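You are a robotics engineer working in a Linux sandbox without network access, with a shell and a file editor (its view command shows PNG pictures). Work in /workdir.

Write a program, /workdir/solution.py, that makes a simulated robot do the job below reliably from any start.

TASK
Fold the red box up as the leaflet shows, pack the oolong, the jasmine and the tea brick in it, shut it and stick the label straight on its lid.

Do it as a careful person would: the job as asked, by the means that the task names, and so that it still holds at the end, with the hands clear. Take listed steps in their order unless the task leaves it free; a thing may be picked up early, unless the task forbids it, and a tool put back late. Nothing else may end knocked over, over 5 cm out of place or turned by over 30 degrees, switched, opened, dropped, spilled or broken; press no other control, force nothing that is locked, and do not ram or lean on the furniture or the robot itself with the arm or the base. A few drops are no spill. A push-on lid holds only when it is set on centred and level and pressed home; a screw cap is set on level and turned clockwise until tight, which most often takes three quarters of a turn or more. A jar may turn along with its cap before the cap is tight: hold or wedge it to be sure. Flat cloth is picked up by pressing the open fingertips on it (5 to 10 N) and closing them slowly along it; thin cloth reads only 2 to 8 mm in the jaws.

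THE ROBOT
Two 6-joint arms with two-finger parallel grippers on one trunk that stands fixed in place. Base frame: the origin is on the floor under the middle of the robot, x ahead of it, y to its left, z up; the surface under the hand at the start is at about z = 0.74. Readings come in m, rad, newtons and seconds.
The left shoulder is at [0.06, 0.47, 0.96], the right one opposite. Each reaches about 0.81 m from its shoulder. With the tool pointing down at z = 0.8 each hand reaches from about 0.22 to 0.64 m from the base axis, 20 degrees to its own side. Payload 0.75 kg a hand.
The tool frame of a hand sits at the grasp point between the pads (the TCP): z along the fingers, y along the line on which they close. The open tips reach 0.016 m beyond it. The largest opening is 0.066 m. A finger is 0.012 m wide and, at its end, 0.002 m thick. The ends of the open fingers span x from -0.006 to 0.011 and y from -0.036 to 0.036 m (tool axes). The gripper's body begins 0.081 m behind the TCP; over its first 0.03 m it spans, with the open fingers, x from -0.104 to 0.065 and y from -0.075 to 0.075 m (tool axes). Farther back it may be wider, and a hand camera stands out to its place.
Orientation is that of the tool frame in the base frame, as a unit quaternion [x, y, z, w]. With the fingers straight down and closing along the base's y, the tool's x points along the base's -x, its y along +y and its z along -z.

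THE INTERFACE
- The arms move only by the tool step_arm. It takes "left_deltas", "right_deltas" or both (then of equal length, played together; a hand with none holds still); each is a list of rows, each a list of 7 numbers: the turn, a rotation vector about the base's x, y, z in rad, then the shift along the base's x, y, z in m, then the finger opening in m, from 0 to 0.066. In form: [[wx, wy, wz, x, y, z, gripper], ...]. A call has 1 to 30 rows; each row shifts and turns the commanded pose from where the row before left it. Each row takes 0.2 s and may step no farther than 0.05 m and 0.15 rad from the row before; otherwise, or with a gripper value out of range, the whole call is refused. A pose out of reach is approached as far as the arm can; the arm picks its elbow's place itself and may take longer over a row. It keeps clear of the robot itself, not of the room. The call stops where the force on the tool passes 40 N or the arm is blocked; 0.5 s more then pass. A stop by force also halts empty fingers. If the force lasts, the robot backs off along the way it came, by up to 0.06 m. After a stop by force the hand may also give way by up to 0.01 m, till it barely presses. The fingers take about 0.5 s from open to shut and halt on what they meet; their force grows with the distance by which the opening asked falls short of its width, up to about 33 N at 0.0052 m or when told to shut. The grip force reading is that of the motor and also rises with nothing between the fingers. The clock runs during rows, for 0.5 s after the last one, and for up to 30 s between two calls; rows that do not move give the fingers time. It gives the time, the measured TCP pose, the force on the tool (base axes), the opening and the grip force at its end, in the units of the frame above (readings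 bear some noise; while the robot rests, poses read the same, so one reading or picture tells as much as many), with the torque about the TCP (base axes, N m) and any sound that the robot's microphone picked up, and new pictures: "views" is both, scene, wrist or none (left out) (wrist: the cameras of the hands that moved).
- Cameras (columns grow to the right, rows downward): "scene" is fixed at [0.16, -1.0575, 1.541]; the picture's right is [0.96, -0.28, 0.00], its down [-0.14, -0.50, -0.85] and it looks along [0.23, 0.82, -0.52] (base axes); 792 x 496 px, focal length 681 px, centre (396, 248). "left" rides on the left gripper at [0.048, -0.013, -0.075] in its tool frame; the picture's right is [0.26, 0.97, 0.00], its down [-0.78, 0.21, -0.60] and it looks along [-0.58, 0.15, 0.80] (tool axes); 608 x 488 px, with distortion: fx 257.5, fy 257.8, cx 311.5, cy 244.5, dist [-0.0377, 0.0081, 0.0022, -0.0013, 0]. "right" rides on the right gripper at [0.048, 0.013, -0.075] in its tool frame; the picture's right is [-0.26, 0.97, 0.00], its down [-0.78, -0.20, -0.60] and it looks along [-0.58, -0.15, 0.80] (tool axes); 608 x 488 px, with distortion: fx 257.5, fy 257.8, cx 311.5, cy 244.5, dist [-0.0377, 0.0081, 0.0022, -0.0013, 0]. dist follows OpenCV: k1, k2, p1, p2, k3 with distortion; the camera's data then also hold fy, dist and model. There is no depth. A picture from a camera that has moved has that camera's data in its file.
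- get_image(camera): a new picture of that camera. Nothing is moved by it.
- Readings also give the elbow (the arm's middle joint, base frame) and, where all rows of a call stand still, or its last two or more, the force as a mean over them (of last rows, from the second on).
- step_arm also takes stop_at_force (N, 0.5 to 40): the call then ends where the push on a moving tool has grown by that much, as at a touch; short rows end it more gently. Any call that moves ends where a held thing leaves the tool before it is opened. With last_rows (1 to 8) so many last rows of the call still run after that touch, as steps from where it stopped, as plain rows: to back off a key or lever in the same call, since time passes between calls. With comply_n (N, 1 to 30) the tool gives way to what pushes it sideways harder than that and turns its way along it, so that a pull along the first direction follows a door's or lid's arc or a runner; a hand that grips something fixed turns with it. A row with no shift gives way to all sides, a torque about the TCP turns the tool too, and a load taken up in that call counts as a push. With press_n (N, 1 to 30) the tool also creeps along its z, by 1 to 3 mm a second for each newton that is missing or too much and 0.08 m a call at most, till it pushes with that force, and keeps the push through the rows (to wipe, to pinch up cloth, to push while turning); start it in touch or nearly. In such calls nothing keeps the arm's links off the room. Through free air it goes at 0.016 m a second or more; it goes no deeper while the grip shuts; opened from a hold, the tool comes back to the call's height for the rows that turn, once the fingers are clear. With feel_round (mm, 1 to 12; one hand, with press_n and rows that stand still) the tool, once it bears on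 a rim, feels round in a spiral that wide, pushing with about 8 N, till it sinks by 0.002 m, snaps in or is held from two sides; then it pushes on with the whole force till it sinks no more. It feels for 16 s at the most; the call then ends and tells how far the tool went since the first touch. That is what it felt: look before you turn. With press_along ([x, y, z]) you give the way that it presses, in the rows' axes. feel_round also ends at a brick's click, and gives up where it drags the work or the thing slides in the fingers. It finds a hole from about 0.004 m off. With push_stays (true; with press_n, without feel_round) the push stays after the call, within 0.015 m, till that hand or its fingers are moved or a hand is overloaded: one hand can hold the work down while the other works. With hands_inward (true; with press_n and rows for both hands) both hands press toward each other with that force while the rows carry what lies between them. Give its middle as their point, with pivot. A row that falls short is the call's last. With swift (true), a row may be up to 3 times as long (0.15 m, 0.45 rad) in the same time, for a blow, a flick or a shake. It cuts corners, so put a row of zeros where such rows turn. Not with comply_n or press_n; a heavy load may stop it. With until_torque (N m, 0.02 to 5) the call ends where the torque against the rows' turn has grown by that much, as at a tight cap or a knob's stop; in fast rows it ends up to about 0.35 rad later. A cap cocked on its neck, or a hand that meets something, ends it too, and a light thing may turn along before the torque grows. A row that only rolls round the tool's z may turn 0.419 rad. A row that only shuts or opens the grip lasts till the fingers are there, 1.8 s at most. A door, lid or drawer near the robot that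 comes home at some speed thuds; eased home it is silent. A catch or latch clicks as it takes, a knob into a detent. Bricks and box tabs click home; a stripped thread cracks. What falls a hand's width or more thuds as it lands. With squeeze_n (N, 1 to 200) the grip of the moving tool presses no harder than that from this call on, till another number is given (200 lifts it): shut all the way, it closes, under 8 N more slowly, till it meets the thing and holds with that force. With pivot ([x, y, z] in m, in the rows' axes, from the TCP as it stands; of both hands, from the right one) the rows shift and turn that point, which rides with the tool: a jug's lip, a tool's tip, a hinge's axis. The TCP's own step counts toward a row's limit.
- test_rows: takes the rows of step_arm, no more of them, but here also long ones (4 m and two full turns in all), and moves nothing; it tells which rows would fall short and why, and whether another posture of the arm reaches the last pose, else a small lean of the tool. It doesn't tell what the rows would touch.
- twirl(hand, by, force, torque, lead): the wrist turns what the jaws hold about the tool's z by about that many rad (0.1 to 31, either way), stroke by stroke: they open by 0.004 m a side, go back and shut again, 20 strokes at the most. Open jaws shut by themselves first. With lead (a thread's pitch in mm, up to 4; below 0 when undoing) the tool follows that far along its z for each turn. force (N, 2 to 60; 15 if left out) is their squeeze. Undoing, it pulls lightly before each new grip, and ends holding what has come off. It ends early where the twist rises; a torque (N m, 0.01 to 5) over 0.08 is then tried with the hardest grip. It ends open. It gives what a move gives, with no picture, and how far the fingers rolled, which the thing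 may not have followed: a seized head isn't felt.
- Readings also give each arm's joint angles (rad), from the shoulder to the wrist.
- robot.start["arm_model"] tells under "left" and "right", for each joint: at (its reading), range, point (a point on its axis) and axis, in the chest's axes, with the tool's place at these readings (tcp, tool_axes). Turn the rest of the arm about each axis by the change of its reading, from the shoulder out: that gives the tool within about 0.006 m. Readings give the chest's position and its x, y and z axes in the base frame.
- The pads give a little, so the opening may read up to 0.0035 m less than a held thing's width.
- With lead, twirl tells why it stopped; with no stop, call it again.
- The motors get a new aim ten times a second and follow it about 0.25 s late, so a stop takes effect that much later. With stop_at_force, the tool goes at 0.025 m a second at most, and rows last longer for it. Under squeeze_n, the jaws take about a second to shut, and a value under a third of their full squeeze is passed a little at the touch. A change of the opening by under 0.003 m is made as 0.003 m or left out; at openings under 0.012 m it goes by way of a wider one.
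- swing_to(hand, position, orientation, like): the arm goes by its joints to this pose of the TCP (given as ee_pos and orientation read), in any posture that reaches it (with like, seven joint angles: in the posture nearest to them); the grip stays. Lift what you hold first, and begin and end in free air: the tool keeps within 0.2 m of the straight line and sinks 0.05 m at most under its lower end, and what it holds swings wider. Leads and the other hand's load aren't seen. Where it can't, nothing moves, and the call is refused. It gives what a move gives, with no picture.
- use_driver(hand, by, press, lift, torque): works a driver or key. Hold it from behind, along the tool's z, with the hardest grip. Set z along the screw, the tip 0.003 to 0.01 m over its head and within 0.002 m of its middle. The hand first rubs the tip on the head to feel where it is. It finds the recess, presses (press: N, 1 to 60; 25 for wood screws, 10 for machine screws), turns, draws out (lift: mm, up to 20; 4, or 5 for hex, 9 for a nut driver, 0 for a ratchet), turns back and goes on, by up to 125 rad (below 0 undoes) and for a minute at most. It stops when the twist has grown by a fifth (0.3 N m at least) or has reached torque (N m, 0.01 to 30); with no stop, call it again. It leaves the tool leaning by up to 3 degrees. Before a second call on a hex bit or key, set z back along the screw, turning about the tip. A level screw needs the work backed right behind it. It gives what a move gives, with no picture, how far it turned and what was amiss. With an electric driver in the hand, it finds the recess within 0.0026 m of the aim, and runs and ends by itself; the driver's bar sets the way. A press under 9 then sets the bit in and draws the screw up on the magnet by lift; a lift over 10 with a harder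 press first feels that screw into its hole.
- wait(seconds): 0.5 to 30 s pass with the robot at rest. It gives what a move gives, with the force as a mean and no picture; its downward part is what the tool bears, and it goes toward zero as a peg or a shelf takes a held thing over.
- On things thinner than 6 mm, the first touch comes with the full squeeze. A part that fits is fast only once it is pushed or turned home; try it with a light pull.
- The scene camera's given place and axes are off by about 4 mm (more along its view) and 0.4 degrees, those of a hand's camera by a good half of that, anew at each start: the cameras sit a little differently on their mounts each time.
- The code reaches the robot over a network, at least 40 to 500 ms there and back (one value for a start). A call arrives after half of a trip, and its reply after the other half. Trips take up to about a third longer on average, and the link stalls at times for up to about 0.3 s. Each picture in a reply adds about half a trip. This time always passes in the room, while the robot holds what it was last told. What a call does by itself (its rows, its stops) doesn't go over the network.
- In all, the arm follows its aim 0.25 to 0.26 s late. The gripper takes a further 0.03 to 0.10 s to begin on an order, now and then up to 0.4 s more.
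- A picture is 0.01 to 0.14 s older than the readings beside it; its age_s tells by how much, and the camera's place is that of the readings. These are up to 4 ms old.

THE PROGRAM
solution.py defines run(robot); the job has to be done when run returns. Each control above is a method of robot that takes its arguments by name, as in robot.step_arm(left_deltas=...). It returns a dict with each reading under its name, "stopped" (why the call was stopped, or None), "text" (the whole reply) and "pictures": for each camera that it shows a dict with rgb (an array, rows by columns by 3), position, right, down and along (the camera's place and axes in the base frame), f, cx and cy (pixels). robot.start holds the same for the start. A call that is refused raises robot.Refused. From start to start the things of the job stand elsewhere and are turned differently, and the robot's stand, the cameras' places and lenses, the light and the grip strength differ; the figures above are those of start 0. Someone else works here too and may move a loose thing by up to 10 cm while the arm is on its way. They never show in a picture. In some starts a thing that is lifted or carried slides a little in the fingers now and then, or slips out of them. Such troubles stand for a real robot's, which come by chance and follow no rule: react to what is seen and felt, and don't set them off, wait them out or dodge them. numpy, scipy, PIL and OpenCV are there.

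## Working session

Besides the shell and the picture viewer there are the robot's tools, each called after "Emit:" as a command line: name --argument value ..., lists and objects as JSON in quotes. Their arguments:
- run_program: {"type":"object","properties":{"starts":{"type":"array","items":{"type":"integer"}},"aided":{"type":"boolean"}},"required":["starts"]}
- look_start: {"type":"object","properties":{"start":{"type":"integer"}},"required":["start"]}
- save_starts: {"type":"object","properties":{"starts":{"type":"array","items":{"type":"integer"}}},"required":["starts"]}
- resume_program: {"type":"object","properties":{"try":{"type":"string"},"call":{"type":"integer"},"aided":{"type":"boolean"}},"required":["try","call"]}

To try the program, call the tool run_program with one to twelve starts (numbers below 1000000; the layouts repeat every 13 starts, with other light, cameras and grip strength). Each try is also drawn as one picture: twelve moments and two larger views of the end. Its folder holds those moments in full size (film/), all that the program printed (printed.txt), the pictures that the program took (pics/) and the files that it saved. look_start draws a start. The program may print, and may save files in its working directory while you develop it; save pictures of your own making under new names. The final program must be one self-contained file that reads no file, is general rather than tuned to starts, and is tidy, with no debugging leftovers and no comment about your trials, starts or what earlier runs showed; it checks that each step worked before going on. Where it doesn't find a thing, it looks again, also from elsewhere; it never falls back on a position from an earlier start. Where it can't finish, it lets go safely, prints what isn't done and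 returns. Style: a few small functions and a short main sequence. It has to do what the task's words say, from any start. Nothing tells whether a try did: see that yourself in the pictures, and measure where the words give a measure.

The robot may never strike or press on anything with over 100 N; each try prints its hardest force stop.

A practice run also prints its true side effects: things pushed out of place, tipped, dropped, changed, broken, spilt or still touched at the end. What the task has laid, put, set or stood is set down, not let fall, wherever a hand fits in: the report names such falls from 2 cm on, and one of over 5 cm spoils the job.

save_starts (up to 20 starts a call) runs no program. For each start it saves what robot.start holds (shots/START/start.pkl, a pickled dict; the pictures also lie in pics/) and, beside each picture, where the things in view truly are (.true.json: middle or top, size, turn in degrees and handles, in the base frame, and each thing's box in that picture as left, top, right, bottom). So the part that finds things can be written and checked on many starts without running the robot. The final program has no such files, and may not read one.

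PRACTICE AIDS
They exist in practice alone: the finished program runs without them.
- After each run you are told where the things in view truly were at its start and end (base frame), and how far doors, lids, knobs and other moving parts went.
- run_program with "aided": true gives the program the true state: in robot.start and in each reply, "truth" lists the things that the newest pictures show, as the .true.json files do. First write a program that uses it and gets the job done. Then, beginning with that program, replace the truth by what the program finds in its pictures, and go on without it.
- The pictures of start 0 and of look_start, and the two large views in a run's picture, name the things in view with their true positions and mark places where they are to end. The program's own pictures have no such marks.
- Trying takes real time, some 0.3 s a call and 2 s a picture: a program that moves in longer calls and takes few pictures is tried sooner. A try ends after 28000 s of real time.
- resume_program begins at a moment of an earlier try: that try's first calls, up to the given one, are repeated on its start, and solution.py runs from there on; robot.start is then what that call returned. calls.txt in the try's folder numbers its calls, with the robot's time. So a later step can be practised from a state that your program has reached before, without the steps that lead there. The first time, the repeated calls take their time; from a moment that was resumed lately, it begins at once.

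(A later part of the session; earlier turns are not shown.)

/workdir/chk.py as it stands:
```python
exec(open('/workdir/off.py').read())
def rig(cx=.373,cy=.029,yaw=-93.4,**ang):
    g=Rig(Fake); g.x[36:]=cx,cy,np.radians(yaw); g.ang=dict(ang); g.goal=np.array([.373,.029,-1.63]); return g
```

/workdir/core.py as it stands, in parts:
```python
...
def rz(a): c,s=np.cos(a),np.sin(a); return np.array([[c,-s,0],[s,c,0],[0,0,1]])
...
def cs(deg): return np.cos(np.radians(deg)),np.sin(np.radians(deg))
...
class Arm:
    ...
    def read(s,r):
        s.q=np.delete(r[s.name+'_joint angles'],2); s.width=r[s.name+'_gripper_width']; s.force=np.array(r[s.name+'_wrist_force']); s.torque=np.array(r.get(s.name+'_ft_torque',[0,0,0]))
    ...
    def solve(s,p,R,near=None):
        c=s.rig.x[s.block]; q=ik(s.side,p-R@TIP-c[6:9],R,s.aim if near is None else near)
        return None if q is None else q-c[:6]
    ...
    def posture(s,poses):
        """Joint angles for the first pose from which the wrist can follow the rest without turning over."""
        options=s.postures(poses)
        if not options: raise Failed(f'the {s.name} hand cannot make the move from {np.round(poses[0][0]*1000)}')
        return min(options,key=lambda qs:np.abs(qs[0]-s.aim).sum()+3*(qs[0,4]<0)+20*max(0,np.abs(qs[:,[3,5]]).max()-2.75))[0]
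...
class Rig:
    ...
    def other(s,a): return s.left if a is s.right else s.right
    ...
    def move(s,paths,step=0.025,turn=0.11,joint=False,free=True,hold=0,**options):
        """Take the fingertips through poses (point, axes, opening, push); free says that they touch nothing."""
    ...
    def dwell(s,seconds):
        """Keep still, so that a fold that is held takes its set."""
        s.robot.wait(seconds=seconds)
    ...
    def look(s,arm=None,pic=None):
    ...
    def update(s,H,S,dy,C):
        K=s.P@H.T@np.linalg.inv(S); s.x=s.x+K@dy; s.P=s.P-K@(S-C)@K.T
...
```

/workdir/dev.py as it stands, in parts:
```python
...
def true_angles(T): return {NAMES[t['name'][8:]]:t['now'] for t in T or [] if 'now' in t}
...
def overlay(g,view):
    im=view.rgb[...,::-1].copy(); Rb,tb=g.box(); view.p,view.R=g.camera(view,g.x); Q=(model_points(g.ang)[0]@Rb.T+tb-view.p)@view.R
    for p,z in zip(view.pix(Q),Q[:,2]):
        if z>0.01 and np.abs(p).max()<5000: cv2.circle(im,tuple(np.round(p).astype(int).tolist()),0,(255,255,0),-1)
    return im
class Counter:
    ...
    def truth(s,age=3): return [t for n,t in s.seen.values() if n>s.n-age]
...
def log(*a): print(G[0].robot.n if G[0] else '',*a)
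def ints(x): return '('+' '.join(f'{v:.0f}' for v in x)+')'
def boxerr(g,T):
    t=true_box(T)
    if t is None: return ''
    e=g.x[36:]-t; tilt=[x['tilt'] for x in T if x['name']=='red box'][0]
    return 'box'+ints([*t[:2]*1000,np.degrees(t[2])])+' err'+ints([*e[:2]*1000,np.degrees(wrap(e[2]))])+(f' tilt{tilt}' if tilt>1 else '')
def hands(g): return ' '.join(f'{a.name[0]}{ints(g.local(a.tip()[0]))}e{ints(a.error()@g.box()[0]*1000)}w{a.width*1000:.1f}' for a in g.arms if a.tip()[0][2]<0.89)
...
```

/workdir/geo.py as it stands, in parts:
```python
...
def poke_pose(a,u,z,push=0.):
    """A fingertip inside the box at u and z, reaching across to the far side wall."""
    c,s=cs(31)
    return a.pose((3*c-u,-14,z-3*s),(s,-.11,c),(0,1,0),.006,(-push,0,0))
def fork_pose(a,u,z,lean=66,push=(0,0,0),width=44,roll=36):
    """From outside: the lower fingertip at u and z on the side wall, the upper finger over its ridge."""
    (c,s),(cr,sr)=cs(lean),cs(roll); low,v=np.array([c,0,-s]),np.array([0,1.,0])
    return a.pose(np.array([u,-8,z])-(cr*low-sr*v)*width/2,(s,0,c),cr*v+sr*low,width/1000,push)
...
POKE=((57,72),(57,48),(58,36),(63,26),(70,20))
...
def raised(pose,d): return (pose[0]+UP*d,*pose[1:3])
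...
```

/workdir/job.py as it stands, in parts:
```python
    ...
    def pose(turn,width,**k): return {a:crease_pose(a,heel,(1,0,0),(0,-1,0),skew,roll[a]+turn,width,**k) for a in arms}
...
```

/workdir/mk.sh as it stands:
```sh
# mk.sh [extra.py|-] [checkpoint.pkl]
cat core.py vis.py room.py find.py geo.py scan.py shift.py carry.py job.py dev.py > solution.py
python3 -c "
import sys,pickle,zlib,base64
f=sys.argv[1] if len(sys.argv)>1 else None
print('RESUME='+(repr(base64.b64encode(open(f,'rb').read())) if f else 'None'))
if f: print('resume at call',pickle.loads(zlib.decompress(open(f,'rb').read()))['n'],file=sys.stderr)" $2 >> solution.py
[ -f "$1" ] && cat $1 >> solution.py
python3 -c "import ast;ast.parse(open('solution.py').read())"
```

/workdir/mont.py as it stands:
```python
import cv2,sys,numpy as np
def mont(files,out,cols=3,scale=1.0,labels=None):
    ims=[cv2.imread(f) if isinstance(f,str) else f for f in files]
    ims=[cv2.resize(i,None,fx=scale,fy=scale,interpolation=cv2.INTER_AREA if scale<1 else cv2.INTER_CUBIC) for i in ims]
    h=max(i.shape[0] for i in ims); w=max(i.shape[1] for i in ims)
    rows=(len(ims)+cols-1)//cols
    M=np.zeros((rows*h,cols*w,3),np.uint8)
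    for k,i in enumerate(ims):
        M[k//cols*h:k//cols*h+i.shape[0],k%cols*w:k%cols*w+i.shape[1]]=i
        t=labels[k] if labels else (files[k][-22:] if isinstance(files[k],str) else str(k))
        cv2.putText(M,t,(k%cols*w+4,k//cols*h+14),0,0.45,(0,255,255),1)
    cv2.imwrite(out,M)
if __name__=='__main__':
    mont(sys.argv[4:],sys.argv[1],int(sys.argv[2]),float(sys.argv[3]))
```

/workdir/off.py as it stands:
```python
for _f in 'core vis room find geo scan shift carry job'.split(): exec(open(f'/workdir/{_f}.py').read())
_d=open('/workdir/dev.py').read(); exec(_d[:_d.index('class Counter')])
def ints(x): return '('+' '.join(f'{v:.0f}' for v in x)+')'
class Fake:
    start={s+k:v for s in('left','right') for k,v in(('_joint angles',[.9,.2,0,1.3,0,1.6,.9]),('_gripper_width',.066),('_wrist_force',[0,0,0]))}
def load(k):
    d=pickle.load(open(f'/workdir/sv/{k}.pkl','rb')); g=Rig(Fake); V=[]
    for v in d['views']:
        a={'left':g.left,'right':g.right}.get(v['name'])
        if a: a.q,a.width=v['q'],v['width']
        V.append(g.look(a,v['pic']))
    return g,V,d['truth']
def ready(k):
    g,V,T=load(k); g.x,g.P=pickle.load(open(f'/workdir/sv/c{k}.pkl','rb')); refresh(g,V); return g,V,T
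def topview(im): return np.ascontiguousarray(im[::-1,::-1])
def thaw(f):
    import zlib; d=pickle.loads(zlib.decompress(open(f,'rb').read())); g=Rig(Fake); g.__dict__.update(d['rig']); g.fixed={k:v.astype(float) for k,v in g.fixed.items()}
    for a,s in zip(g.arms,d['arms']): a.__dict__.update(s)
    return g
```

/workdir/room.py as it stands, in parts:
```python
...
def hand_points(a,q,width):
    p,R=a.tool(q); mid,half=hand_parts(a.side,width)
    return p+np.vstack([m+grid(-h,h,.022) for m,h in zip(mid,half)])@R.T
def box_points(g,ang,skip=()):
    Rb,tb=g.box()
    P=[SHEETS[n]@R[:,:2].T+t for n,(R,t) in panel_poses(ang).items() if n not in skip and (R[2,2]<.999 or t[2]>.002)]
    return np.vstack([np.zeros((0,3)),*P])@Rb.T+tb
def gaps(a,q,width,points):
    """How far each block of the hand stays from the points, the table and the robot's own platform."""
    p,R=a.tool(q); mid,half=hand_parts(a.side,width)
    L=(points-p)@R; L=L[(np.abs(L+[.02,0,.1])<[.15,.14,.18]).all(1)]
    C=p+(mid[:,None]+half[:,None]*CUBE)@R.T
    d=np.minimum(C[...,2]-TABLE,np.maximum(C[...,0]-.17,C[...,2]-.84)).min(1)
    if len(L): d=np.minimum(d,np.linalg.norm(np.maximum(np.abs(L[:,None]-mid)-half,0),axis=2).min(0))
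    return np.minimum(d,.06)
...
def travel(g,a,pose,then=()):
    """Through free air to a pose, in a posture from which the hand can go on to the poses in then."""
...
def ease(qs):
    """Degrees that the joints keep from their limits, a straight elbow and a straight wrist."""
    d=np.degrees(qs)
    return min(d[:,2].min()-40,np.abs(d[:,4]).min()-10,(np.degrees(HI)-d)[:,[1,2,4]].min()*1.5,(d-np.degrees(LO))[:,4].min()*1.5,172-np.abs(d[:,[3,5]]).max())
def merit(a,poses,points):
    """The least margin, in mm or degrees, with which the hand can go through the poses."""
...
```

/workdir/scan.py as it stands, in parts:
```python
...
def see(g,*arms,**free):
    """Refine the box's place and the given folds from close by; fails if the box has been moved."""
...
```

View /workdir/v/a.png

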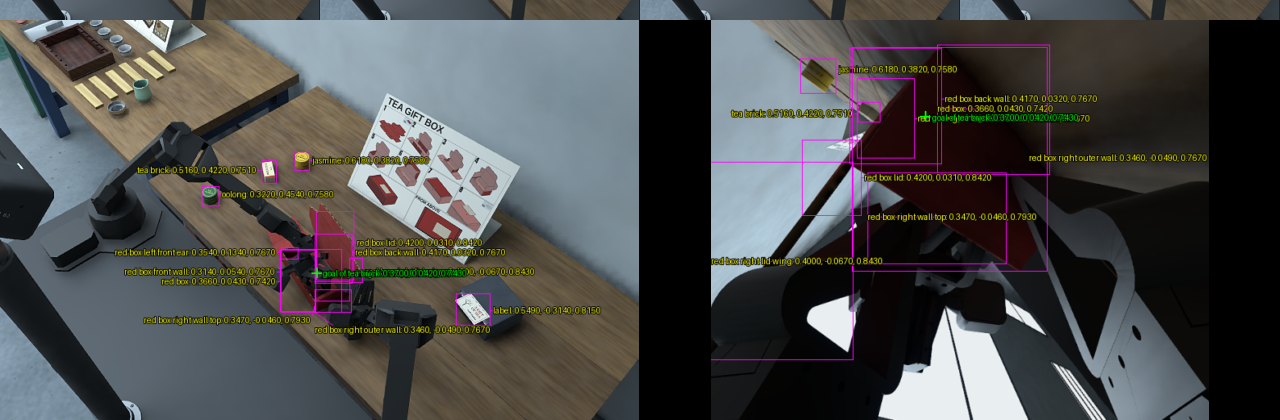

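```bash
cd /workdir && cat > e.py <<'EOF'
def st(g,tag):
    g.look(g.left); T=g.robot.truth(1); A=true_angles(T)
    log(tag,*[f'{A.get(k,np.nan):.0f}' for k in ('outerR','topR','innerR')],boxerr(g,T).split(' err')[0],hands(g),'clk',g.clicks)
@trial
def run(g,L,R):
    a,b=R,L; way=[poke_pose(b,*k) for k in POKE]
    travel(g,b,raised(way[0],.03),way); see(g,b); g.move({b:way},free=False,step=.007); st(g,'bent')
    g.move({b:poke_pose(b,58,20)},free=False,step=.002); st(g,'back')
    for u in (76,82):
        g.move({b:[poke_pose(b,68,16),poke_pose(b,u,16)]},free=False,step=.002); st(g,f'u{u}')
        g.move({b:poke_pose(b,60,16)},free=False,step=.002); st(g,'back')
        if b.width>.0073: return
    g.move({b:[poke_pose(b,68,16),poke_pose(b,77,16)]},free=False,step=.002); st(g,f'u77')
    for down in (8,11,14,17):
        if g.clicks: break
        g.move({a:fork_pose(a,94,18,push=(-1,0,-down))},free=False,step=.002,hold=2); st(g,f'down{down}')
    g.move({b:poke_pose(b,60,16)},free=False,step=.002); st(g,'back')
EOF
sh mk.sh e.py runs/064_start28/ck_fork.pkl
```

```text
resume at call 361
```

Emit:
resume_program --try "runs/064_start28" --call 361 --aided true

```text
start 28: the program ran to its end; ended at 853 s after 29 calls; force stops 0; side effects: gift box right roll is still touched; gift box front is still touched; gift box right dust is still touched; picture: runs/069_start28/film.png
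truly, at the start (base frame, m): red box middle [0.394, 0.049, 0.741], turned -100.0 degrees; oolong middle [0.266, 0.235, 0.758], turned 122.0 degrees; red box inside top [0.398, 0.048, 0.743], turned -100.0 degrees; jasmine middle [0.618, 0.382, 0.758], turned 112.0 degrees; tea brick middle [0.508, 0.286, 0.751], turned 75.0 degrees; label middle [0.549, -0.314, 0.815], turned -105.0 degrees; red box right outer wall middle [0.374, -0.069, 0.741], turned to -0.0 degrees (shut 90.0, open 0.0); red box right front ear middle [0.3, -0.049, 0.741], turned to -0.0 degrees (shut 90.0, open 0.0); red box right wall top middle [0.369, -0.097, 0.741], turned to -0.0 degrees (shut 90.0, open 0.0); red box right inner wall middle [0.364, -0.125, 0.741], turned to 0.0 degrees (shut 90.0, open 0.0); red box left inner wall middle [0.424, 0.222, 0.741], turned to 0.0 degrees (shut 90.0, open 0.0); red box right back ear middle [0.449, -0.075, 0.741], turned to 0.0 degrees (shut 90.0, open 0.0); red box front wall middle [0.318, 0.062, 0.741], turned to 0.0 degrees (shut 90.0, open 0.0); red box left wall top middle [0.419, 0.194, 0.741], turned to -0.0 degrees (shut 90.0, open 0.0); red box left outer wall middle [0.414, 0.166, 0.741], turned to -0.0 degrees (shut 90.0, open 0.0); red box left front ear middle [0.338, 0.172, 0.741], turned to -0.0 degrees (shut 90.0, open 0.0)
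truly, at the end (base frame, m): red box middle [0.367, 0.036, 0.743], turned -101.0 degrees; oolong middle [0.322, 0.454, 0.758], turned 117.0 degrees; red box inside top [0.371, 0.035, 0.745], turned -101.0 degrees; jasmine middle [0.618, 0.382, 0.758], turned 112.0 degrees; tea brick middle [0.516, 0.422, 0.751], turned 59.0 degrees; label middle [0.549, -0.314, 0.815], turned -105.0 degrees; red box right outer wall middle [0.349, -0.057, 0.767], turned to 89.4 degrees (shut 90.0, open 0.0); red box right wall top middle [0.35, -0.054, 0.792], turned to 95.4 degrees (shut 90.0, open 0.0); red box right inner wall middle [0.35, -0.05, 0.767], turned to 85.0 degrees (shut 90.0, open 0.0); red box right back ear middle [0.38, -0.059, 0.767], turned to 89.4 degrees (shut 90.0, open 0.0); red box right front ear middle [0.32, -0.047, 0.767], turned to 89.4 degrees (shut 90.0, open 0.0); red box front wall middle [0.315, 0.045, 0.768], turned to 86.9 degrees (shut 90.0, open 0.0); red box right lid wing middle [0.404, -0.075, 0.843], turned to -2.6 degrees (shut 90.0, open 0.0); red box back wall middle [0.419, 0.025, 0.769], turned to 87.3 degrees (shut 90.0, open 0.0); red box lid middle [0.422, 0.023, 0.844], turned to -0.2 degrees (shut 90.0, open 0.0); red box left front ear middle [0.353, 0.126, 0.77], turned to 98.5 degrees (shut 90.0, open 0.0)
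truly, parts that move: red box right outer wall turns from 90 (shut) to 0 (open) degrees: -0 at the start, -0 to 90.6 on the way, 89.4 at the end; red box right front ear turns from 90 (shut) to 0 (open) degrees: -0 at the start, -0 to 93 on the way, 89.4 at the end; red box right wall top turns from 90 (shut) to 0 (open) degrees: -0 at the start, -0 to 95.4 on the way, 95.4 at the end; red box right inner wall turns from 90 (shut) to 0 (open) degrees: 0 at the start, 0 to 129.6 on the way, 85 at the end; red box left inner wall turns from 90 (shut) to 0 (open) degrees: 0 at the start, 0 to 0 on the way, 0 at the end; red box right back ear turns from 90 (shut) to 0 (open) degrees: 0 at the start, 0 to 93 on the way, 89.4 at the end; red box front wall turns from 90 (shut) to 0 (open) degrees: 0 at the start, 0 to 86.9 on the way, 86.9 at the end; red box left wall top turns from 90 (shut) to 0 (open) degrees: -0 at the start, -0 to -0 on the way, -0 at the end
363   see 0.94 l box(364 41 -96) err(2 -5 2)
365 bent 90 38 129 box(364 41 -96) l(65 -10 23)e(-2 4 5)w6.4 r(85 6 40)e(-2 1 1)w46.1 clk 0
367 back 88 39 116 box(365 41 -97) l(55 -14 21)e(-1 0 3)w7.0 r(85 6 40)e(-2 1 1)w46.4 clk 0
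369 u76 90 49 124 box(371 38 -101) l(69 -11 15)e(-5 3 0)w6.1 r(85 6 38)e(-1 1 -0)w46.1 clk 0
371 back 90 50 112 box(371 39 -102) l(57 -14 16)e(-0 0 1)w6.7 r(85 5 38)e(-2 -0 0)w45.8 clk 0
373 u82 90 59 120 box(374 36 -103) l(73 -11 14)e(-6 3 -0)w5.8 r(86 7 38)e(-1 2 -0)w46.1 clk 0
375 back 90 57 105 box(372 39 -103) l(57 -15 16)e(-0 -1 2)w6.7 r(84 4 38)e(-3 -1 0)w45.5 clk 0
377 u77 90 60 120 box(373 38 -103) l(70 -14 16)e(-4 0 1)w6.1 r(85 4 37)e(-2 -1 -1)w45.5 clk 0
379 down8 90 63 116 box(372 37 -103) l(71 -13 16)e(-3 1 1)w6.1 r(85 4 37)e(-2 -1 2)w46.4 clk 0
381 down11 90 70 110 box(372 37 -103) l(72 -14 15)e(-3 -0 0)w6.4 r(86 4 36)e(-1 -1 2)w46.7 clk 0
383 down14 90 80 100 box(371 37 -102) l(72 -14 14)e(-3 -0 -1)w6.4 r(87 4 34)e(0 -1 0)w47.6 clk 0
385 down17 89 90 90 box(370 36 -102) l(72 -14 15)e(-2 0 0)w6.7 r(88 3 33)e(1 -2 -1)w48.1 clk 0
387 back 89 95 85 box(367 36 -101) l(57 -12 19)e(-0 2 5)w7.0 r(88 3 32)e(2 -2 -2)w47.6 clk 0
387 DONE
390 END back=87 bearR=89 fearL=98 fearR=89 front=87 innerR=85 lid=-0 outerR=89 topR=95 wingR=-3 box(367 36 -101) err(-1 -0 7)
390 END oolon(-402 -124 18 -142 0) jasmi(-388 180 18 -147 0) tea b(-407 73 11 160 0) label(309 245 75 -4 0)
```

```bash
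cd /workdir && tail -4 runs/069_start28/calls.txt | cut -c1-150; cat > e.py <<'EOF'
def st(g,tag):
    g.look(g.left); T=g.robot.truth(1); A=true_angles(T)
    log(tag,*[f'{A.get(k,np.nan):.0f}' for k in ('outerR','topR','innerR')],boxerr(g,T).split(' err')[0],hands(g),'clk',g.clicks)
@trial
def run(g,L,R):
    a,b=R,L
    for down in (12,8,4,0):
        g.move({a:fork_pose(a,94,18,push=(-1,0,-down))},free=False,step=.002,hold=2); st(g,f'down{down}')
    g.move({a:[fork_pose(a,95,20),fork_pose(a,99,30)]},free=False); st(g,'off'); print(g.robot.last['text'][:300])
    g.dwell(5); st(g,'later')
EOF
sh mk.sh e.py runs/069_start28/ck_end.pkl
```

```text
387 849.8 s get_image
388 850.5 s get_image
389 851.3 s get_image
390 852.0 s get_imageresume at call 387
```

Emit:
resume_program --try "runs/069_start28" --call 387 --aided true

```text
start 28: the program ran to its end; ended at 872 s after 15 calls; force stops 0; side effects: none; picture: runs/070_start28/film.png
truly, at the start (base frame, m): red box middle [0.394, 0.049, 0.741], turned -100.0 degrees; oolong middle [0.266, 0.235, 0.758], turned 122.0 degrees; red box inside top [0.398, 0.048, 0.743], turned -100.0 degrees; jasmine middle [0.618, 0.382, 0.758], turned 112.0 degrees; tea brick middle [0.508, 0.286, 0.751], turned 75.0 degrees; label middle [0.549, -0.314, 0.815], turned -105.0 degrees; red box right outer wall middle [0.374, -0.069, 0.741], turned to -0.0 degrees (shut 90.0, open 0.0); red box right front ear middle [0.3, -0.049, 0.741], turned to -0.0 degrees (shut 90.0, open 0.0); red box right wall top middle [0.369, -0.097, 0.741], turned to -0.0 degrees (shut 90.0, open 0.0); red box right inner wall middle [0.364, -0.125, 0.741], turned to 0.0 degrees (shut 90.0, open 0.0); red box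 left inner wall middle [0.424, 0.222, 0.741], turned to 0.0 degrees (shut 90.0, open 0.0); red box right back ear middle [0.449, -0.075, 0.741], turned to 0.0 degrees (shut 90.0, open 0.0); red box front wall middle [0.318, 0.062, 0.741], turned to 0.0 degrees (shut 90.0, open 0.0); red box left wall top middle [0.419, 0.194, 0.741], turned to -0.0 degrees (shut 90.0, open 0.0); red box left outer wall middle [0.414, 0.166, 0.741], turned to -0.0 degrees (shut 90.0, open 0.0); red box left front ear middle [0.338, 0.172, 0.741], turned to -0.0 degrees (shut 90.0, open 0.0)
truly, at the end (base frame, m): red box middle [0.37, 0.045, 0.741], turned -101.0 degrees; oolong middle [0.322, 0.454, 0.758], turned 117.0 degrees; red box inside top [0.374, 0.044, 0.743], turned -101.0 degrees; jasmine middle [0.618, 0.382, 0.758], turned 112.0 degrees; tea brick middle [0.516, 0.422, 0.751], turned 59.0 degrees; label middle [0.549, -0.314, 0.815], turned -105.0 degrees; red box right wall top middle [0.353, -0.044, 0.792], turned to 93.3 degrees (shut 90.0, open 0.0); red box right inner wall middle [0.353, -0.04, 0.767], turned to 85.8 degrees (shut 90.0, open 0.0); red box right front ear middle [0.323, -0.038, 0.766], turned to 89.4 degrees (shut 90.0, open 0.0); red box right outer wall middle [0.352, -0.047, 0.767], turned to 89.4 degrees (shut 90.0, open 0.0); red box right back ear middle [0.382, -0.049, 0.766], turned to 89.4 degrees (shut 90.0, open 0.0); red box right lid wing middle [0.405, -0.064, 0.843], turned to -1.5 degrees (shut 90.0, open 0.0); red box front wall middle [0.318, 0.055, 0.767], turned to 88.3 degrees (shut 90.0, open 0.0); red box back wall middle [0.421, 0.035, 0.767], turned to 88.3 degrees (shut 90.0, open 0.0); red box lid middle [0.423,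 0.034, 0.842], turned to -0.3 degrees (shut 90.0, open 0.0); red box left front ear middle [0.357, 0.136, 0.766], turned to 98.5 degrees (shut 90.0, open 0.0)
truly, parts that move: red box right outer wall turns from 90 (shut) to 0 (open) degrees: -0 at the start, -0 to 90.6 on the way, 89.4 at the end; red box right front ear turns from 90 (shut) to 0 (open) degrees: -0 at the start, -0 to 93 on the way, 89.4 at the end; red box right wall top turns from 90 (shut) to 0 (open) degrees: -0 at the start, -0 to 95.3 on the way, 93.3 at the end; red box right inner wall turns from 90 (shut) to 0 (open) degrees: 0 at the start, 0 to 129.6 on the way, 85.8 at the end; red box left inner wall turns from 90 (shut) to 0 (open) degrees: 0 at the start, 0 to 0 on the way, 0 at the end; red box right back ear turns from 90 (shut) to 0 (open) degrees: 0 at the start, 0 to 93 on the way, 89.4 at the end; red box front wall turns from 90 (shut) to 0 (open) degrees: 0 at the start, 0 to 88.3 on the way, 88.3 at the end; red box left wall top turns from 90 (shut) to 0 (open) degrees: -0 at the start, -0 to -0 on the way, -0 at the end
389 down12 89 95 85 box(367 36 -101) l(57 -12 20)e(-0 2 6)w7.0 r(87 2 33)e(1 -3 -1)w45.8 clk 0
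391 down8 89 93 86 box(368 38 -100) l(57 -12 19)e(-1 2 5)w7.0 r(86 3 36)e(-1 -2 2)w44.9 clk 0
393 down4 89 93 86 box(369 40 -100) l(56 -13 20)e(-1 1 5)w7.0 r(85 3 39)e(-2 -2 5)w44.4 clk 0
395 down0 89 93 86 box(370 44 -101) l(56 -13 20)e(-1 1 6)w7.0 r(80 5 46)e(-6 -0 12)w44.4 clk 0
397 off 89 93 86 box(370 45 -101) l(56 -13 20)e(-1 1 6)w7.0 r(89 9 50)e(-2 4 4)w44.4 clk 0
taken
399 later 89 93 86 box(370 45 -101) l(56 -13 20)e(-1 1 6)w7.0 r(89 9 50)e(-2 4 4)w44.4 clk 0
399 DONE
402 END back=88 bearR=89 fearL=98 fearR=89 front=88 innerR=86 lid=-0 outerR=89 topR=93 wingR=-2 box(370 45 -101) err(-4 -9 7)
402 END oolon(-392 -125 18 -142 0) jasmi(-378 179 18 -147 0) tea b(-398 71 11 160 0) label(318 244 75 -4 0)
```

```bash
cd /workdir
cat > e.py <<'EOF'
def ov(g,a,tag): cv2.imwrite(f'm{tag}.jpg',overlay(g,g.look(a))); T=g.robot.truth(1); A=true_angles(T); log(tag,*[f'{A.get(k,np.nan):.0f}' for k in ('outerR','topR','innerR')],boxerr(g,T),hands(g))
@trial
def run(g,L,R):
    a,b=R,L; way=[poke_pose(b,*k) for k in POKE]
    travel(g,b,raised(way[0],.03),way); ov(g,b,'0'); see(g,b); ov(g,b,'1'); g.move({b:way[:2]},step=.007); ov(g,b,'2'); see(g,b); ov(g,b,'3')
EOF
sh mk.sh e.py runs/064_start28/ck_fork.pkl
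```

```text
resume at call 361
```

Emit:
resume_program --try "runs/064_start28" --call 361 --aided true

```text
start 28: the program ran to its end; ended at 818 s after 11 calls; force stops 0; side effects: gift box right side is still touched; gift box right inner is still touched; picture: runs/071_start28/film.png
truly, at the start (base frame, m): red box middle [0.394, 0.049, 0.741], turned -100.0 degrees; oolong middle [0.266, 0.235, 0.758], turned 122.0 degrees; red box inside top [0.398, 0.048, 0.743], turned -100.0 degrees; jasmine middle [0.618, 0.382, 0.758], turned 112.0 degrees; tea brick middle [0.508, 0.286, 0.751], turned 75.0 degrees; label middle [0.549, -0.314, 0.815], turned -105.0 degrees; red box right outer wall middle [0.374, -0.069, 0.741], turned to -0.0 degrees (shut 90.0, open 0.0); red box right front ear middle [0.3, -0.049, 0.741], turned to -0.0 degrees (shut 90.0, open 0.0); red box right wall top middle [0.369, -0.097, 0.741], turned to -0.0 degrees (shut 90.0, open 0.0); red box right inner wall middle [0.364, -0.125, 0.741], turned to 0.0 degrees (shut 90.0, open 0.0); red box left inner wall middle [0.424, 0.222, 0.741], turned to 0.0 degrees (shut 90.0, open 0.0); red box right back ear middle [0.449, -0.075, 0.741], turned to 0.0 degrees (shut 90.0, open 0.0); red box front wall middle [0.318, 0.062, 0.741], turned to 0.0 degrees (shut 90.0, open 0.0); red box left wall top middle [0.419, 0.194, 0.741], turned to -0.0 degrees (shut 90.0, open 0.0); red box left outer wall middle [0.414, 0.166, 0.741], turned to -0.0 degrees (shut 90.0, open 0.0); red box left front ear middle [0.338, 0.172, 0.741], turned to -0.0 degrees (shut 90.0, open 0.0)
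truly, at the end (base frame, m): red box middle [0.364, 0.042, 0.741], turned -96.0 degrees; oolong middle [0.322, 0.454, 0.758], turned 117.0 degrees; red box inside top [0.368, 0.041, 0.743], turned -96.0 degrees; jasmine middle [0.618, 0.382, 0.758], turned 112.0 degrees; tea brick middle [0.516, 0.422, 0.751], turned 59.0 degrees; label middle [0.549, -0.314, 0.815], turned -105.0 degrees; red box right wall top middle [0.354, -0.05, 0.796], turned to 12.6 degrees (shut 90.0, open 0.0); red box right outer wall middle [0.354, -0.051, 0.767], turned to 90.6 degrees (shut 90.0, open 0.0); red box right inner wall middle [0.356, -0.028, 0.786], turned to 109.7 degrees (shut 90.0, open 0.0); red box right lid wing middle [0.405, -0.064, 0.843], turned to 0.0 degrees (shut 90.0, open 0.0); red box front wall middle [0.311, 0.048, 0.767], turned to 86.1 degrees (shut 90.0, open 0.0); red box back wall middle [0.415, 0.036, 0.767], turned to 89.1 degrees (shut 90.0, open 0.0); red box lid middle [0.416, 0.036, 0.842], turned to 1.2 degrees (shut 90.0, open 0.0); red box tuck flap middle [0.415, 0.036, 0.914], turned to -0.0 degrees (shut 90.0, open 0.0); red box left front ear middle [0.342, 0.131, 0.767], turned to 98.5 degrees (shut 90.0, open 0.0); red box left lid wing middle [0.426, 0.136, 0.843], turned to 0.1 degrees (shut 90.0, open 0.0)
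truly, parts that move: red box right outer wall turns from 90 (shut) to 0 (open) degrees: -0 at the start, -0 to 90.6 on the way, 90.6 at the end; red box right front ear turns from 90 (shut) to 0 (open) degrees: -0 at the start, -0 to 93 on the way, 93 at the end; red box right wall top turns from 90 (shut) to 0 (open) degrees: -0 at the start, -0 to 13.1 on the way, 12.6 at the end; red box right inner wall turns from 90 (shut) to 0 (open) degrees: 0 at the start, 0 to 109.7 on the way, 109.7 at the end; red box left inner wall turns from 90 (shut) to 0 (open) degrees: 0 at the start, 0 to 0 on the way, 0 at the end; red box right back ear turns from 90 (shut) to 0 (open) degrees: 0 at the start, 0 to 93 on the way, 93 at the end; red box front wall turns from 90 (shut) to 0 (open) degrees: 0 at the start, 0 to 86.1 on the way, 86.1 at the end; red box left wall top turns from 90 (shut) to 0 (open) degrees: -0 at the start, -0 to -0 on the way, -0 at the end
363 0 91 13 100 box(364 41 -96) err(2 -5 2) l(56 -14 104)e(1 0 4)w7.0 r(85 7 42)e(-2 2 4)w45.8
364   see 0.94 l box(364 41 -96) err(2 -5 2)
365 1 91 13 100 box(364 41 -96) err(2 -5 2) l(56 -14 104)e(1 0 4)w7.0 r(85 7 42)e(-2 2 4)w45.8
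367 2 91 13 108 box(364 42 -96) err(2 -6 2) l(56 -15 50)e(2 -1 3)w6.7 r(84 6 42)e(-3 1 4)w45.5
368   see 0.96 l box(364 42 -96) err(2 -6 2)
369 3 91 13 108 box(364 42 -96) err(2 -6 2) l(56 -15 50)e(2 -1 3)w6.7 r(84 6 42)e(-3 1 4)w45.5
369 DONE
372 END back=89 bearL=92 fearL=98 front=86 innerR=110 lid=1 outerR=91 topR=13 tuck=-0 wingL=0 wingR=0 box(364 42 -96) err(2 -6 2)
372 END oolon(-405 -85 18 -147 0) jasmi(-365 217 18 -152 0) tea b(-394 111 11 155 0) label(335 221 75 -9 0)
```

```bash
cd /workdir && python3 mont.py v/a.png 2 1 runs/071_start28/m[0-3].jpg
```

```text
(no output)
```

View /workdir/v/a.png

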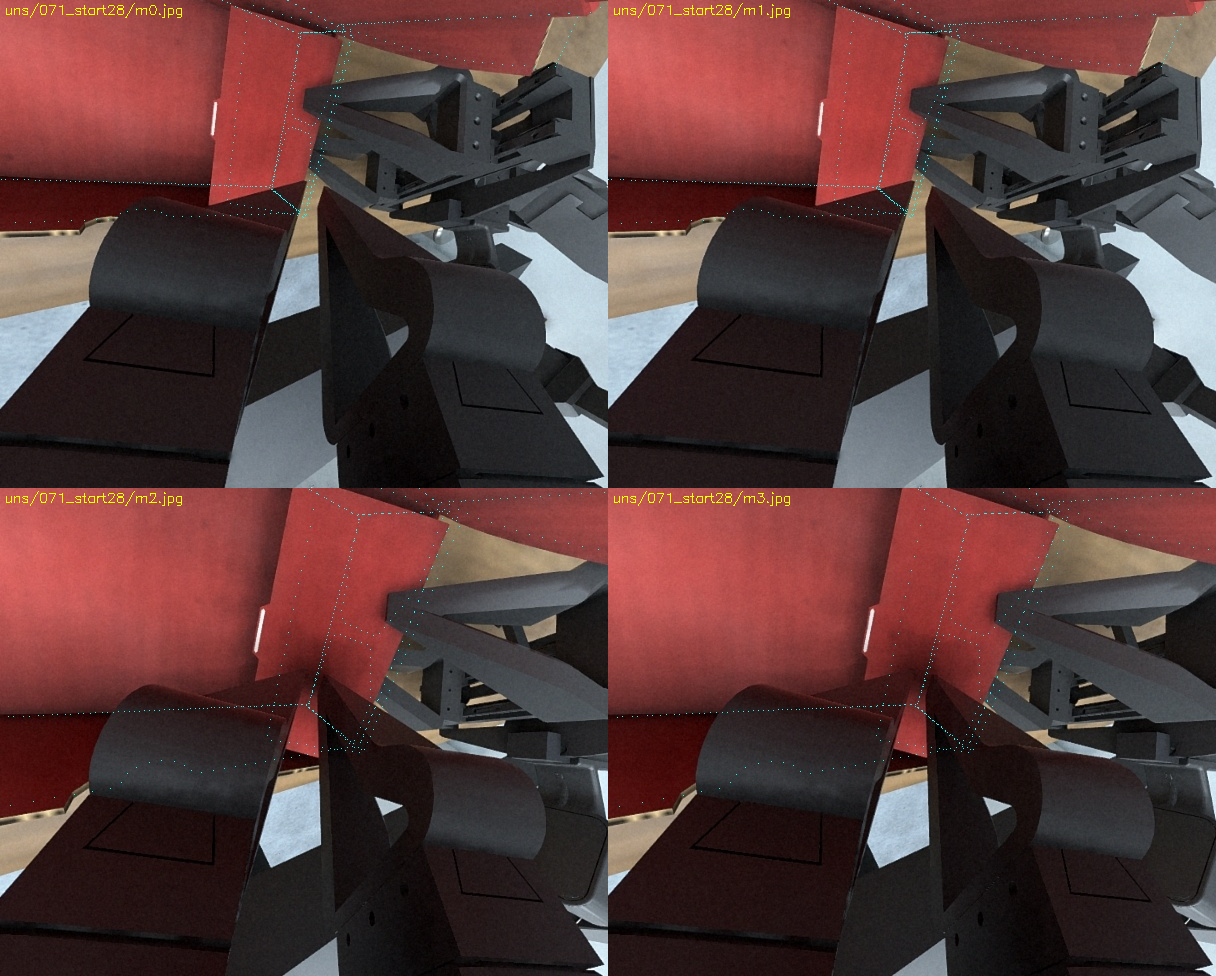

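```bash
cd /workdir && cat > e.py <<'EOF'
def st(g,tag):
    cv2.imwrite(f'm{g.robot.n}.jpg',g.look(g.left).rgb[...,::-1]); T=g.robot.truth(1); A=true_angles(T)
    log(tag,*[f'{A.get(k,np.nan):.0f}' for k in ('outerR','topR','innerR','front')],boxerr(g,T).split(' err')[0],hands(g),'clk',g.clicks)
@trial
def run(g,L,R):
    a,b=R,L
    g.move({b:poke_pose(b,62,19)},free=False,step=.002); st(g,'further')
    g.move({a:fork_pose(a,94,18,push=(-1,0,-15))},free=False,step=.002,hold=2); st(g,'down15')
    p,Q=poke_pose(b,72,17)[:2]
    for roll in (-.3,-.55,0,.3,.55,0):
        g.move({b:(p,Q@rz(roll))},free=False,step=.003); st(g,f'roll{roll}')
    g.move({b:poke_pose(b,56,19)},free=False,step=.002); st(g,'back')
EOF
sh mk.sh e.py runs/068_start28/ck_end.pkl
```

```text
resume at call 385
```

Emit:
resume_program --try "runs/068_start28" --call 385 --aided true

```text
start 28: the program ran to its end; ended at 863 s after 21 calls; force stops 0; side effects: gift box right roll is still touched; gift box right inner is still touched; gift box front is still touched; gift box right dust is still touched; picture: runs/072_start28/film.png
truly, at the start (base frame, m): red box middle [0.394, 0.049, 0.741], turned -100.0 degrees; oolong middle [0.266, 0.235, 0.758], turned 122.0 degrees; red box inside top [0.398, 0.048, 0.743], turned -100.0 degrees; jasmine middle [0.618, 0.382, 0.758], turned 112.0 degrees; tea brick middle [0.508, 0.286, 0.751], turned 75.0 degrees; label middle [0.549, -0.314, 0.815], turned -105.0 degrees; red box right outer wall middle [0.374, -0.069, 0.741], turned to -0.0 degrees (shut 90.0, open 0.0); red box right front ear middle [0.3, -0.049, 0.741], turned to -0.0 degrees (shut 90.0, open 0.0); red box right wall top middle [0.369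, -0.097, 0.741], turned to -0.0 degrees (shut 90.0, open 0.0); red box right inner wall middle [0.364, -0.125, 0.741], turned to 0.0 degrees (shut 90.0, open 0.0); red box left inner wall middle [0.424, 0.222, 0.741], turned to 0.0 degrees (shut 90.0, open 0.0); red box right back ear middle [0.449, -0.075, 0.741], turned to 0.0 degrees (shut 90.0, open 0.0); red box front wall middle [0.318, 0.062, 0.741], turned to 0.0 degrees (shut 90.0, open 0.0); red box left wall top middle [0.419, 0.194, 0.741], turned to -0.0 degrees (shut 90.0, open 0.0); red box left outer wall middle [0.414, 0.166, 0.741], turned to -0.0 degrees (shut 90.0, open 0.0); red box left front ear middle [0.338, 0.172, 0.741], turned to -0.0 degrees (shut 90.0, open 0.0)
truly, at the end (base frame, m): red box middle [0.346, 0.05, 0.76], turned -96.0 degrees; oolong middle [0.322, 0.454, 0.758], turned 117.0 degrees; jasmine middle [0.618, 0.382, 0.758], turned 112.0 degrees; tea brick middle [0.516, 0.422, 0.751], turned 59.0 degrees; label middle [0.549, -0.314, 0.815], turned -105.0 degrees; red box right wall top middle [0.336, -0.048, 0.792], turned to 95.6 degrees (shut 90.0, open 0.0); red box right outer wall middle [0.336, -0.046, 0.766], turned to 89.4 degrees (shut 90.0, open 0.0); red box right inner wall middle [0.337, -0.039, 0.768], turned to 83.5 degrees (shut 90.0, open 0.0); red box right front ear middle [0.306, -0.04, 0.767], turned to 89.4 degrees (shut 90.0, open 0.0); red box right back ear middle [0.366, -0.046, 0.766], turned to 89.4 degrees (shut 90.0, open 0.0); red box right lid wing middle [0.393, -0.074, 0.839], turned to -4.8 degrees (shut 90.0, open 0.0); red box front wall middle [0.293, 0.051, 0.785], turned to 86.5 degrees (shut 90.0, open 0.0); red box back wall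 middle [0.398, 0.04, 0.785], turned to 88.1 degrees (shut 90.0, open 0.0); red box lid middle [0.401, 0.024, 0.859], turned to -3.3 degrees (shut 90.0, open 0.0); red box left front ear middle [0.323, 0.133, 0.802], turned to 98.5 degrees (shut 90.0, open 0.0); red box left back ear middle [0.384, 0.129, 0.802], turned to 92.3 degrees (shut 90.0, open 0.0)
truly, parts that move: red box right outer wall turns from 90 (shut) to 0 (open) degrees: -0 at the start, -0 to 90.6 on the way, 89.4 at the end; red box right front ear turns from 90 (shut) to 0 (open) degrees: -0 at the start, -0 to 93 on the way, 89.4 at the end; red box right wall top turns from 90 (shut) to 0 (open) degrees: -0 at the start, -0 to 95.7 on the way, 95.6 at the end; red box right inner wall turns from 90 (shut) to 0 (open) degrees: 0 at the start, 0 to 130.1 on the way, 83.5 at the end; red box left inner wall turns from 90 (shut) to 0 (open) degrees: 0 at the start, 0 to 0 on the way, 0 at the end; red box right back ear turns from 90 (shut) to 0 (open) degrees: 0 at the start, 0 to 93 on the way, 89.4 at the end; red box front wall turns from 90 (shut) to 0 (open) degrees: 0 at the start, 0 to 87.8 on the way, 86.5 at the end; red box left wall top turns from 90 (shut) to 0 (open) degrees: -0 at the start, -0 to -0 on the way, -0 at the end
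387 further 89 82 97 88 box(362 46 -102) l(63 -19 14)e(4 -5 -4)w8.1 r(79 -6 35)e(-8 -11 1)w46.4 clk 1
389 down15 89 82 97 88 box(361 46 -102) l(64 -21 13)e(4 -7 -4)w8.1 r(79 -7 35)e(-8 -12 0)w48.1 clk 1
391 roll-0.3 89 95 84 85 box(348 41 -94) l(72 -23 11)e(2 -9 -4)w6.7 r(83 -7 32)e(-3 -12 -2)w49.0 clk 1
393 roll-0.55 89 94 85 85 box(335 42 -87) l(74 -26 12)e(4 -12 -3)w5.2 r(84 -9 31)e(-3 -14 -3)w51.0 clk 1
395 roll0 90 96 84 87 box(341 42 -90) l(73 -22 12)e(4 -8 -3)w7.8 r(85 -7 33)e(-2 -12 -2)w47.8 clk 1
397 roll0.3 90 96 84 87 box(343 43 -91) l(72 -21 12)e(2 -7 -4)w7.2 r(85 -6 33)e(-2 -11 -1)w47.3 clk 1
399 roll0.55 90 96 84 88 box(351 47 -96) l(67 -19 13)e(-1 1 -1)w7.5 r(85 -7 33)e(-2 -12 -1)w47.0 clk 1
401 roll0 90 96 84 88 box(344 43 -92) l(72 -21 17)e(5 -1 4)w7.2 r(85 -4 34)e(-1 -9 -0)w47.8 clk 1
403 back 89 96 84 87 box(346 50 -96) l(63 -26 13)e(10 -12 -4)w8.1 r(82 -11 33)e(-4 -16 -2)w47.0 clk 1
403 DONE
406 END back=88 bearL=92 bearR=89 fearL=98 fearR=89 front=87 innerR=84 lid=-3 outerR=89 topR=96 wingR=-5 box(346 50 -96) err(20 -14 2) tilt12
406 END oolon(-399 -66 18 -147 0) jasmi(-359 236 18 -152 0) tea b(-388 130 11 155 0) label(341 240 75 -9 0)
```

```bash
cd /workdir && python3 - <<'EOF'
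import cv2,glob,numpy as np
fs=sorted(glob.glob('runs/072_start28/m*.jpg'))
ims=[]
for f in [fs[i] for i in (0,3,6,8)]:
    im=cv2.imread(f)[110:270,230:430]; im=cv2.resize(im,None,fx=3,fy=3,interpolation=cv2.INTER_CUBIC)
    im=(255*(im/255.)**.55).astype(np.uint8); ims.append(im)
cv2.imwrite('v/a.png',np.vstack([np.hstack(ims[:2]),np.hstack(ims[2:])]))
EOF
```

```text
(no output)
```

View /workdir/v/a.png

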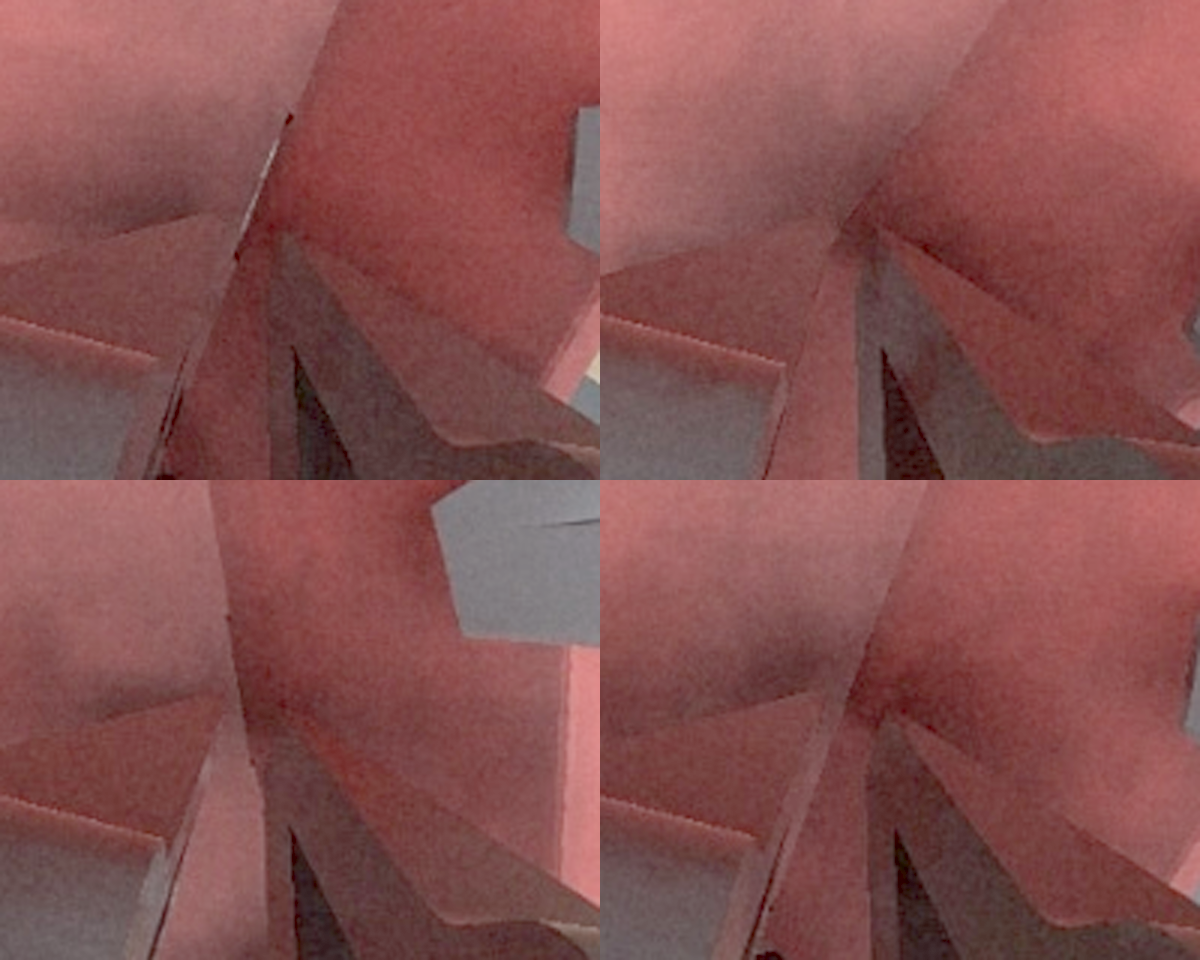

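```bash
cd /workdir && cat feas.py | head -50; cat > t.py <<'EOF'
exec(open('chk.py').read())
def poke2(a,u,z,v,tilt,fr):
    c,s=cs(tilt); return a.pose((3*c-u,v,z-3*s),(s,-fr,c),(0,1,0),.006)
def fork2(a,u,z,v,lean=66,width=44,roll=36):
    (c,s),(cr,sr)=cs(lean),cs(roll); low,V=np.array([c,0,-s]),np.array([0,1.,0])
    return a.pose(np.array([u,v,z])-(cr*low-sr*V)*width/2,(s,0,c),cr*V+sr*low,width/1000)
for side in 'RL':
  g=rig(.368,.033,-94.3,back=87,front=86,**{'outer'+side:90,'top'+side:60,'inner'+side:115,'fearR':90,'bearR':90,'fearL':90,'bearL':90})
  if side=='L': g.ang.update(outerR=90,topR=90,innerR=90)
  a=g.right if side=='R' else g.left; b=g.other(a); pts=box_points(g,g.ang)
  for fv in (-8,-16,-22):
    P=fork2(a,94,22,fv); qa=a.posture([fork2(a,175,36,fv),P]); qa=a.solve(*P[:2],qa)
    print(side,'fork',fv,ints(gaps(a,qa,.044,pts)*1000),round(merit(a,[fork2(a,175,36,fv),P],pts[:0])))
    for v,tilt,fr,z in ((-14,31,.11,14),(-28,28,.05,16),(-28,28,0,16),(-28,27,-.05,16),(-26,30,0,16)):
        if fv!=-22 and v!=-14: continue
        Q=poke2(b,83,z,v,tilt,fr); qb=b.posture([poke2(b,57,72,v,tilt,fr),Q]); qb=b.solve(*Q[:2],qb)
        print('   poke',v,tilt,fr,z,ints(gaps(b,qb,.006,pts)*1000),'hand',round(gaps(b,qb,.006,hand_points(a,qa,.044)).min()*1000),'ease',round(ease(qb[None])))
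EOF
python3 t.py
```

```text
exec(open('/workdir/chk.py').read())
def stages(g):
    L,R=g.arms; S={}
    def lever(a,edge,skew):
        heel=np.array(edge)-[56,0]
        return [crease_pose(a,heel,(1,0,0),(0,-1,0),skew,k,56,lift=l) for k,l in ((-3,60),(-3,0),(42,0))]
    for a in g.arms: S['inner'+a.name[0]]=(a,lever(a,(201,-25),14))
    for v in (-1,1):
        S[f'crease{v}']=(L,lever(L,(138.5,71*v),22 if v>0 else 12))
        S[f'lift{v}']=(L,[low_pose(L,v,0,.044,50)]+[low_pose(L,v,w,0) for w in (0,30,64 if v>0 else 54)])
        S[f'turn{v}']=(L,[high_pose(L,v,56,.056,55)]+[high_pose(L,v,w,0) for w,_ in OVER])
        for a in g.arms: S[f'ear{v}'+a.name[0]]=(a,ear_poses(a,v,(-32,0,50,95,146),EAR_LEAN[v]))
    S['hold']=(R,[hold_pose(R,-5,10,(-25,20,0))]); S['hold2']=(R,[hold_pose(R,0,-5,(-40,19,128))])
    for a in g.arms:
        n=a.name[0]
        S['rim'+n]=(a,[rim_pose(a,78,.04,55),rim_pose(a,90,0)])
        S['raise'+n]=(a,[side_pose(a,u,z,6,w,1) for u,z,w in CATCH[::5]]+[side_grip(a,*k) for k in RAISE])
        S['fork'+n]=(a,[fork_pose(a,*k) for k in FORK[::4]]+[fork_pose(a,93,18)])
        S['poke'+n]=(a,[poke_pose(a,*k) for k in (POKE[0],POKE[-1],(83,11))])
        S['lid'+n]=(a,[lid_pose(a,75,.05,75),lid_pose(a,90,0)])
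        S['wing'+n]=(a,flap_poses(a,'wingR',(115,166),(-30,0,50,95,146),WING_LEAN))
        S['corner'+n]=(a,[corner_pose(a,0,45,away=50)]+[corner_pose(a,k,10,22) for k in (0,35,70)])
    S['tuck']=(L,flap_poses(L,'tuck',(25,236),(-30,0,50,95,146),TUCK_LEAN)); S['tgrip']=(L,[tuck_grip(L,80,.05,55),tuck_grip(L,80,0)])
    S['stop']=(R,[stop_pose(R)]); S['edge']=(L,[edge_pose(L,30,40,50,45)]+[edge_pose(L,*k) for k in ((30,120,30),(69,112,34),(90,20,62))])
    for n,s in SLOTS.items(): S['slot'+n[0]]=(L,[held_pose(g.at(*s),z,g.x[38]-np.pi/2,0) for z in (.1,.015)])
    Q=np.r_[g.at(22,0)[:2],g.x[38]]; S['label']=(R,[label_pose(Q,.1,32,0),label_pose(Q,.064,32,0),label_pose(Q,.07,32,0,.02)]); S['press']=(L,[press_pose(L,-18,12,54),press_pose(L,-55,0,54)])
    return S
def score(a,poses):
    o=a.postures(poses)
    if not o: return -50
    qs=max(o,key=ease); low=min(gaps(a,q,0,np.zeros((0,3)))[:4].min() for q in qs[::2])
    return min(ease(qs),low*1000+5)
if __name__=='__main__':
    import sys
    for yaw in map(float,sys.argv[1:]):
        print('yaw',yaw)
        for cx in (.355,.373,.39,.41):
            for cy in (.012,.029,.046,.07):
                g=rig(cx,cy,yaw); r=sorted((round(score(*s)),n) for n,s in stages(g).items())
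                print(cx,cy,*[f'{n}:{m}' for m,n in r if m<3])
R fork -8 (12 51 60 20 17 12 14 12 13 13 10 2 4 1) 8
   poke -14 31 0.11 14 (6 44 31 18 22 10 11 14 1 20 1 11 0 7) hand 7 ease 15
R fork -16 (12 51 60 20 17 17 14 20 13 13 9 2 2 1) 8
   poke -14 31 0.11 14 (6 44 31 18 22 10 11 14 1 20 1 11 0 7) hand 6 ease 15
R fork -22 (12 51 60 20 17 22 14 26 13 13 9 2 3 1) 8
   poke -14 31 0.11 14 (6 44 31 18 22 10 11 14 1 20 1 11 0 7) hand 6 ease 15
   poke -28 28 0.05 16 (12 53 39 27 25 7 7 5 2 9 0 12 0 8) hand 7 ease 21
   poke -28 28 0 16 (13 54 40 22 26 9 9 8 3 11 0 12 0 8) hand 7 ease 21
   poke -28 27 -0.05 16 (17 54 43 18 28 12 12 10 2 12 0 12 0 8) hand 6 ease 21
   poke -26 30 0 16 (9 51 37 20 26 8 10 9 3 12 0 12 0 8) hand 7 ease 17
L fork -8 (12 51 60 20 12 17 12 14 13 13 2 10 1 4) 8
   poke -14 31 0.11 14 (6 44 31 18 10 22 14 11 20 1 11 1 7 0) hand 7 ease 19
L fork -16 (12 51 60 20 17 17 20 14 13 13 2 9 1 2) 8
   poke -14 31 0.11 14 (6 44 31 18 10 22 14 11 20 1 11 1 7 0) hand 6 ease 19
L fork -22 (12 51 60 20 22 17 26 14 13 13 2 9 1 3) 8
   poke -14 31 0.11 14 (6 44 31 18 10 22 14 11 20 1 11 1 7 0) hand 6 ease 19
   poke -28 28 0.05 16 (12 53 39 27 7 25 5 7 9 2 12 0 8 0) hand 7 ease 18
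   poke -28 28 0 16 (13 54 40 22 9 26 8 9 11 3 12 0 8 0) hand 7 ease 16
   poke -28 27 -0.05 16 (17 54 43 18 12 28 10 12 12 2 12 0 8 0) hand 6 ease 14
   poke -26 30 0 16 (9 51 37 20 8 26 9 10 12 3 12 0 8 0) hand 7 ease 17
```

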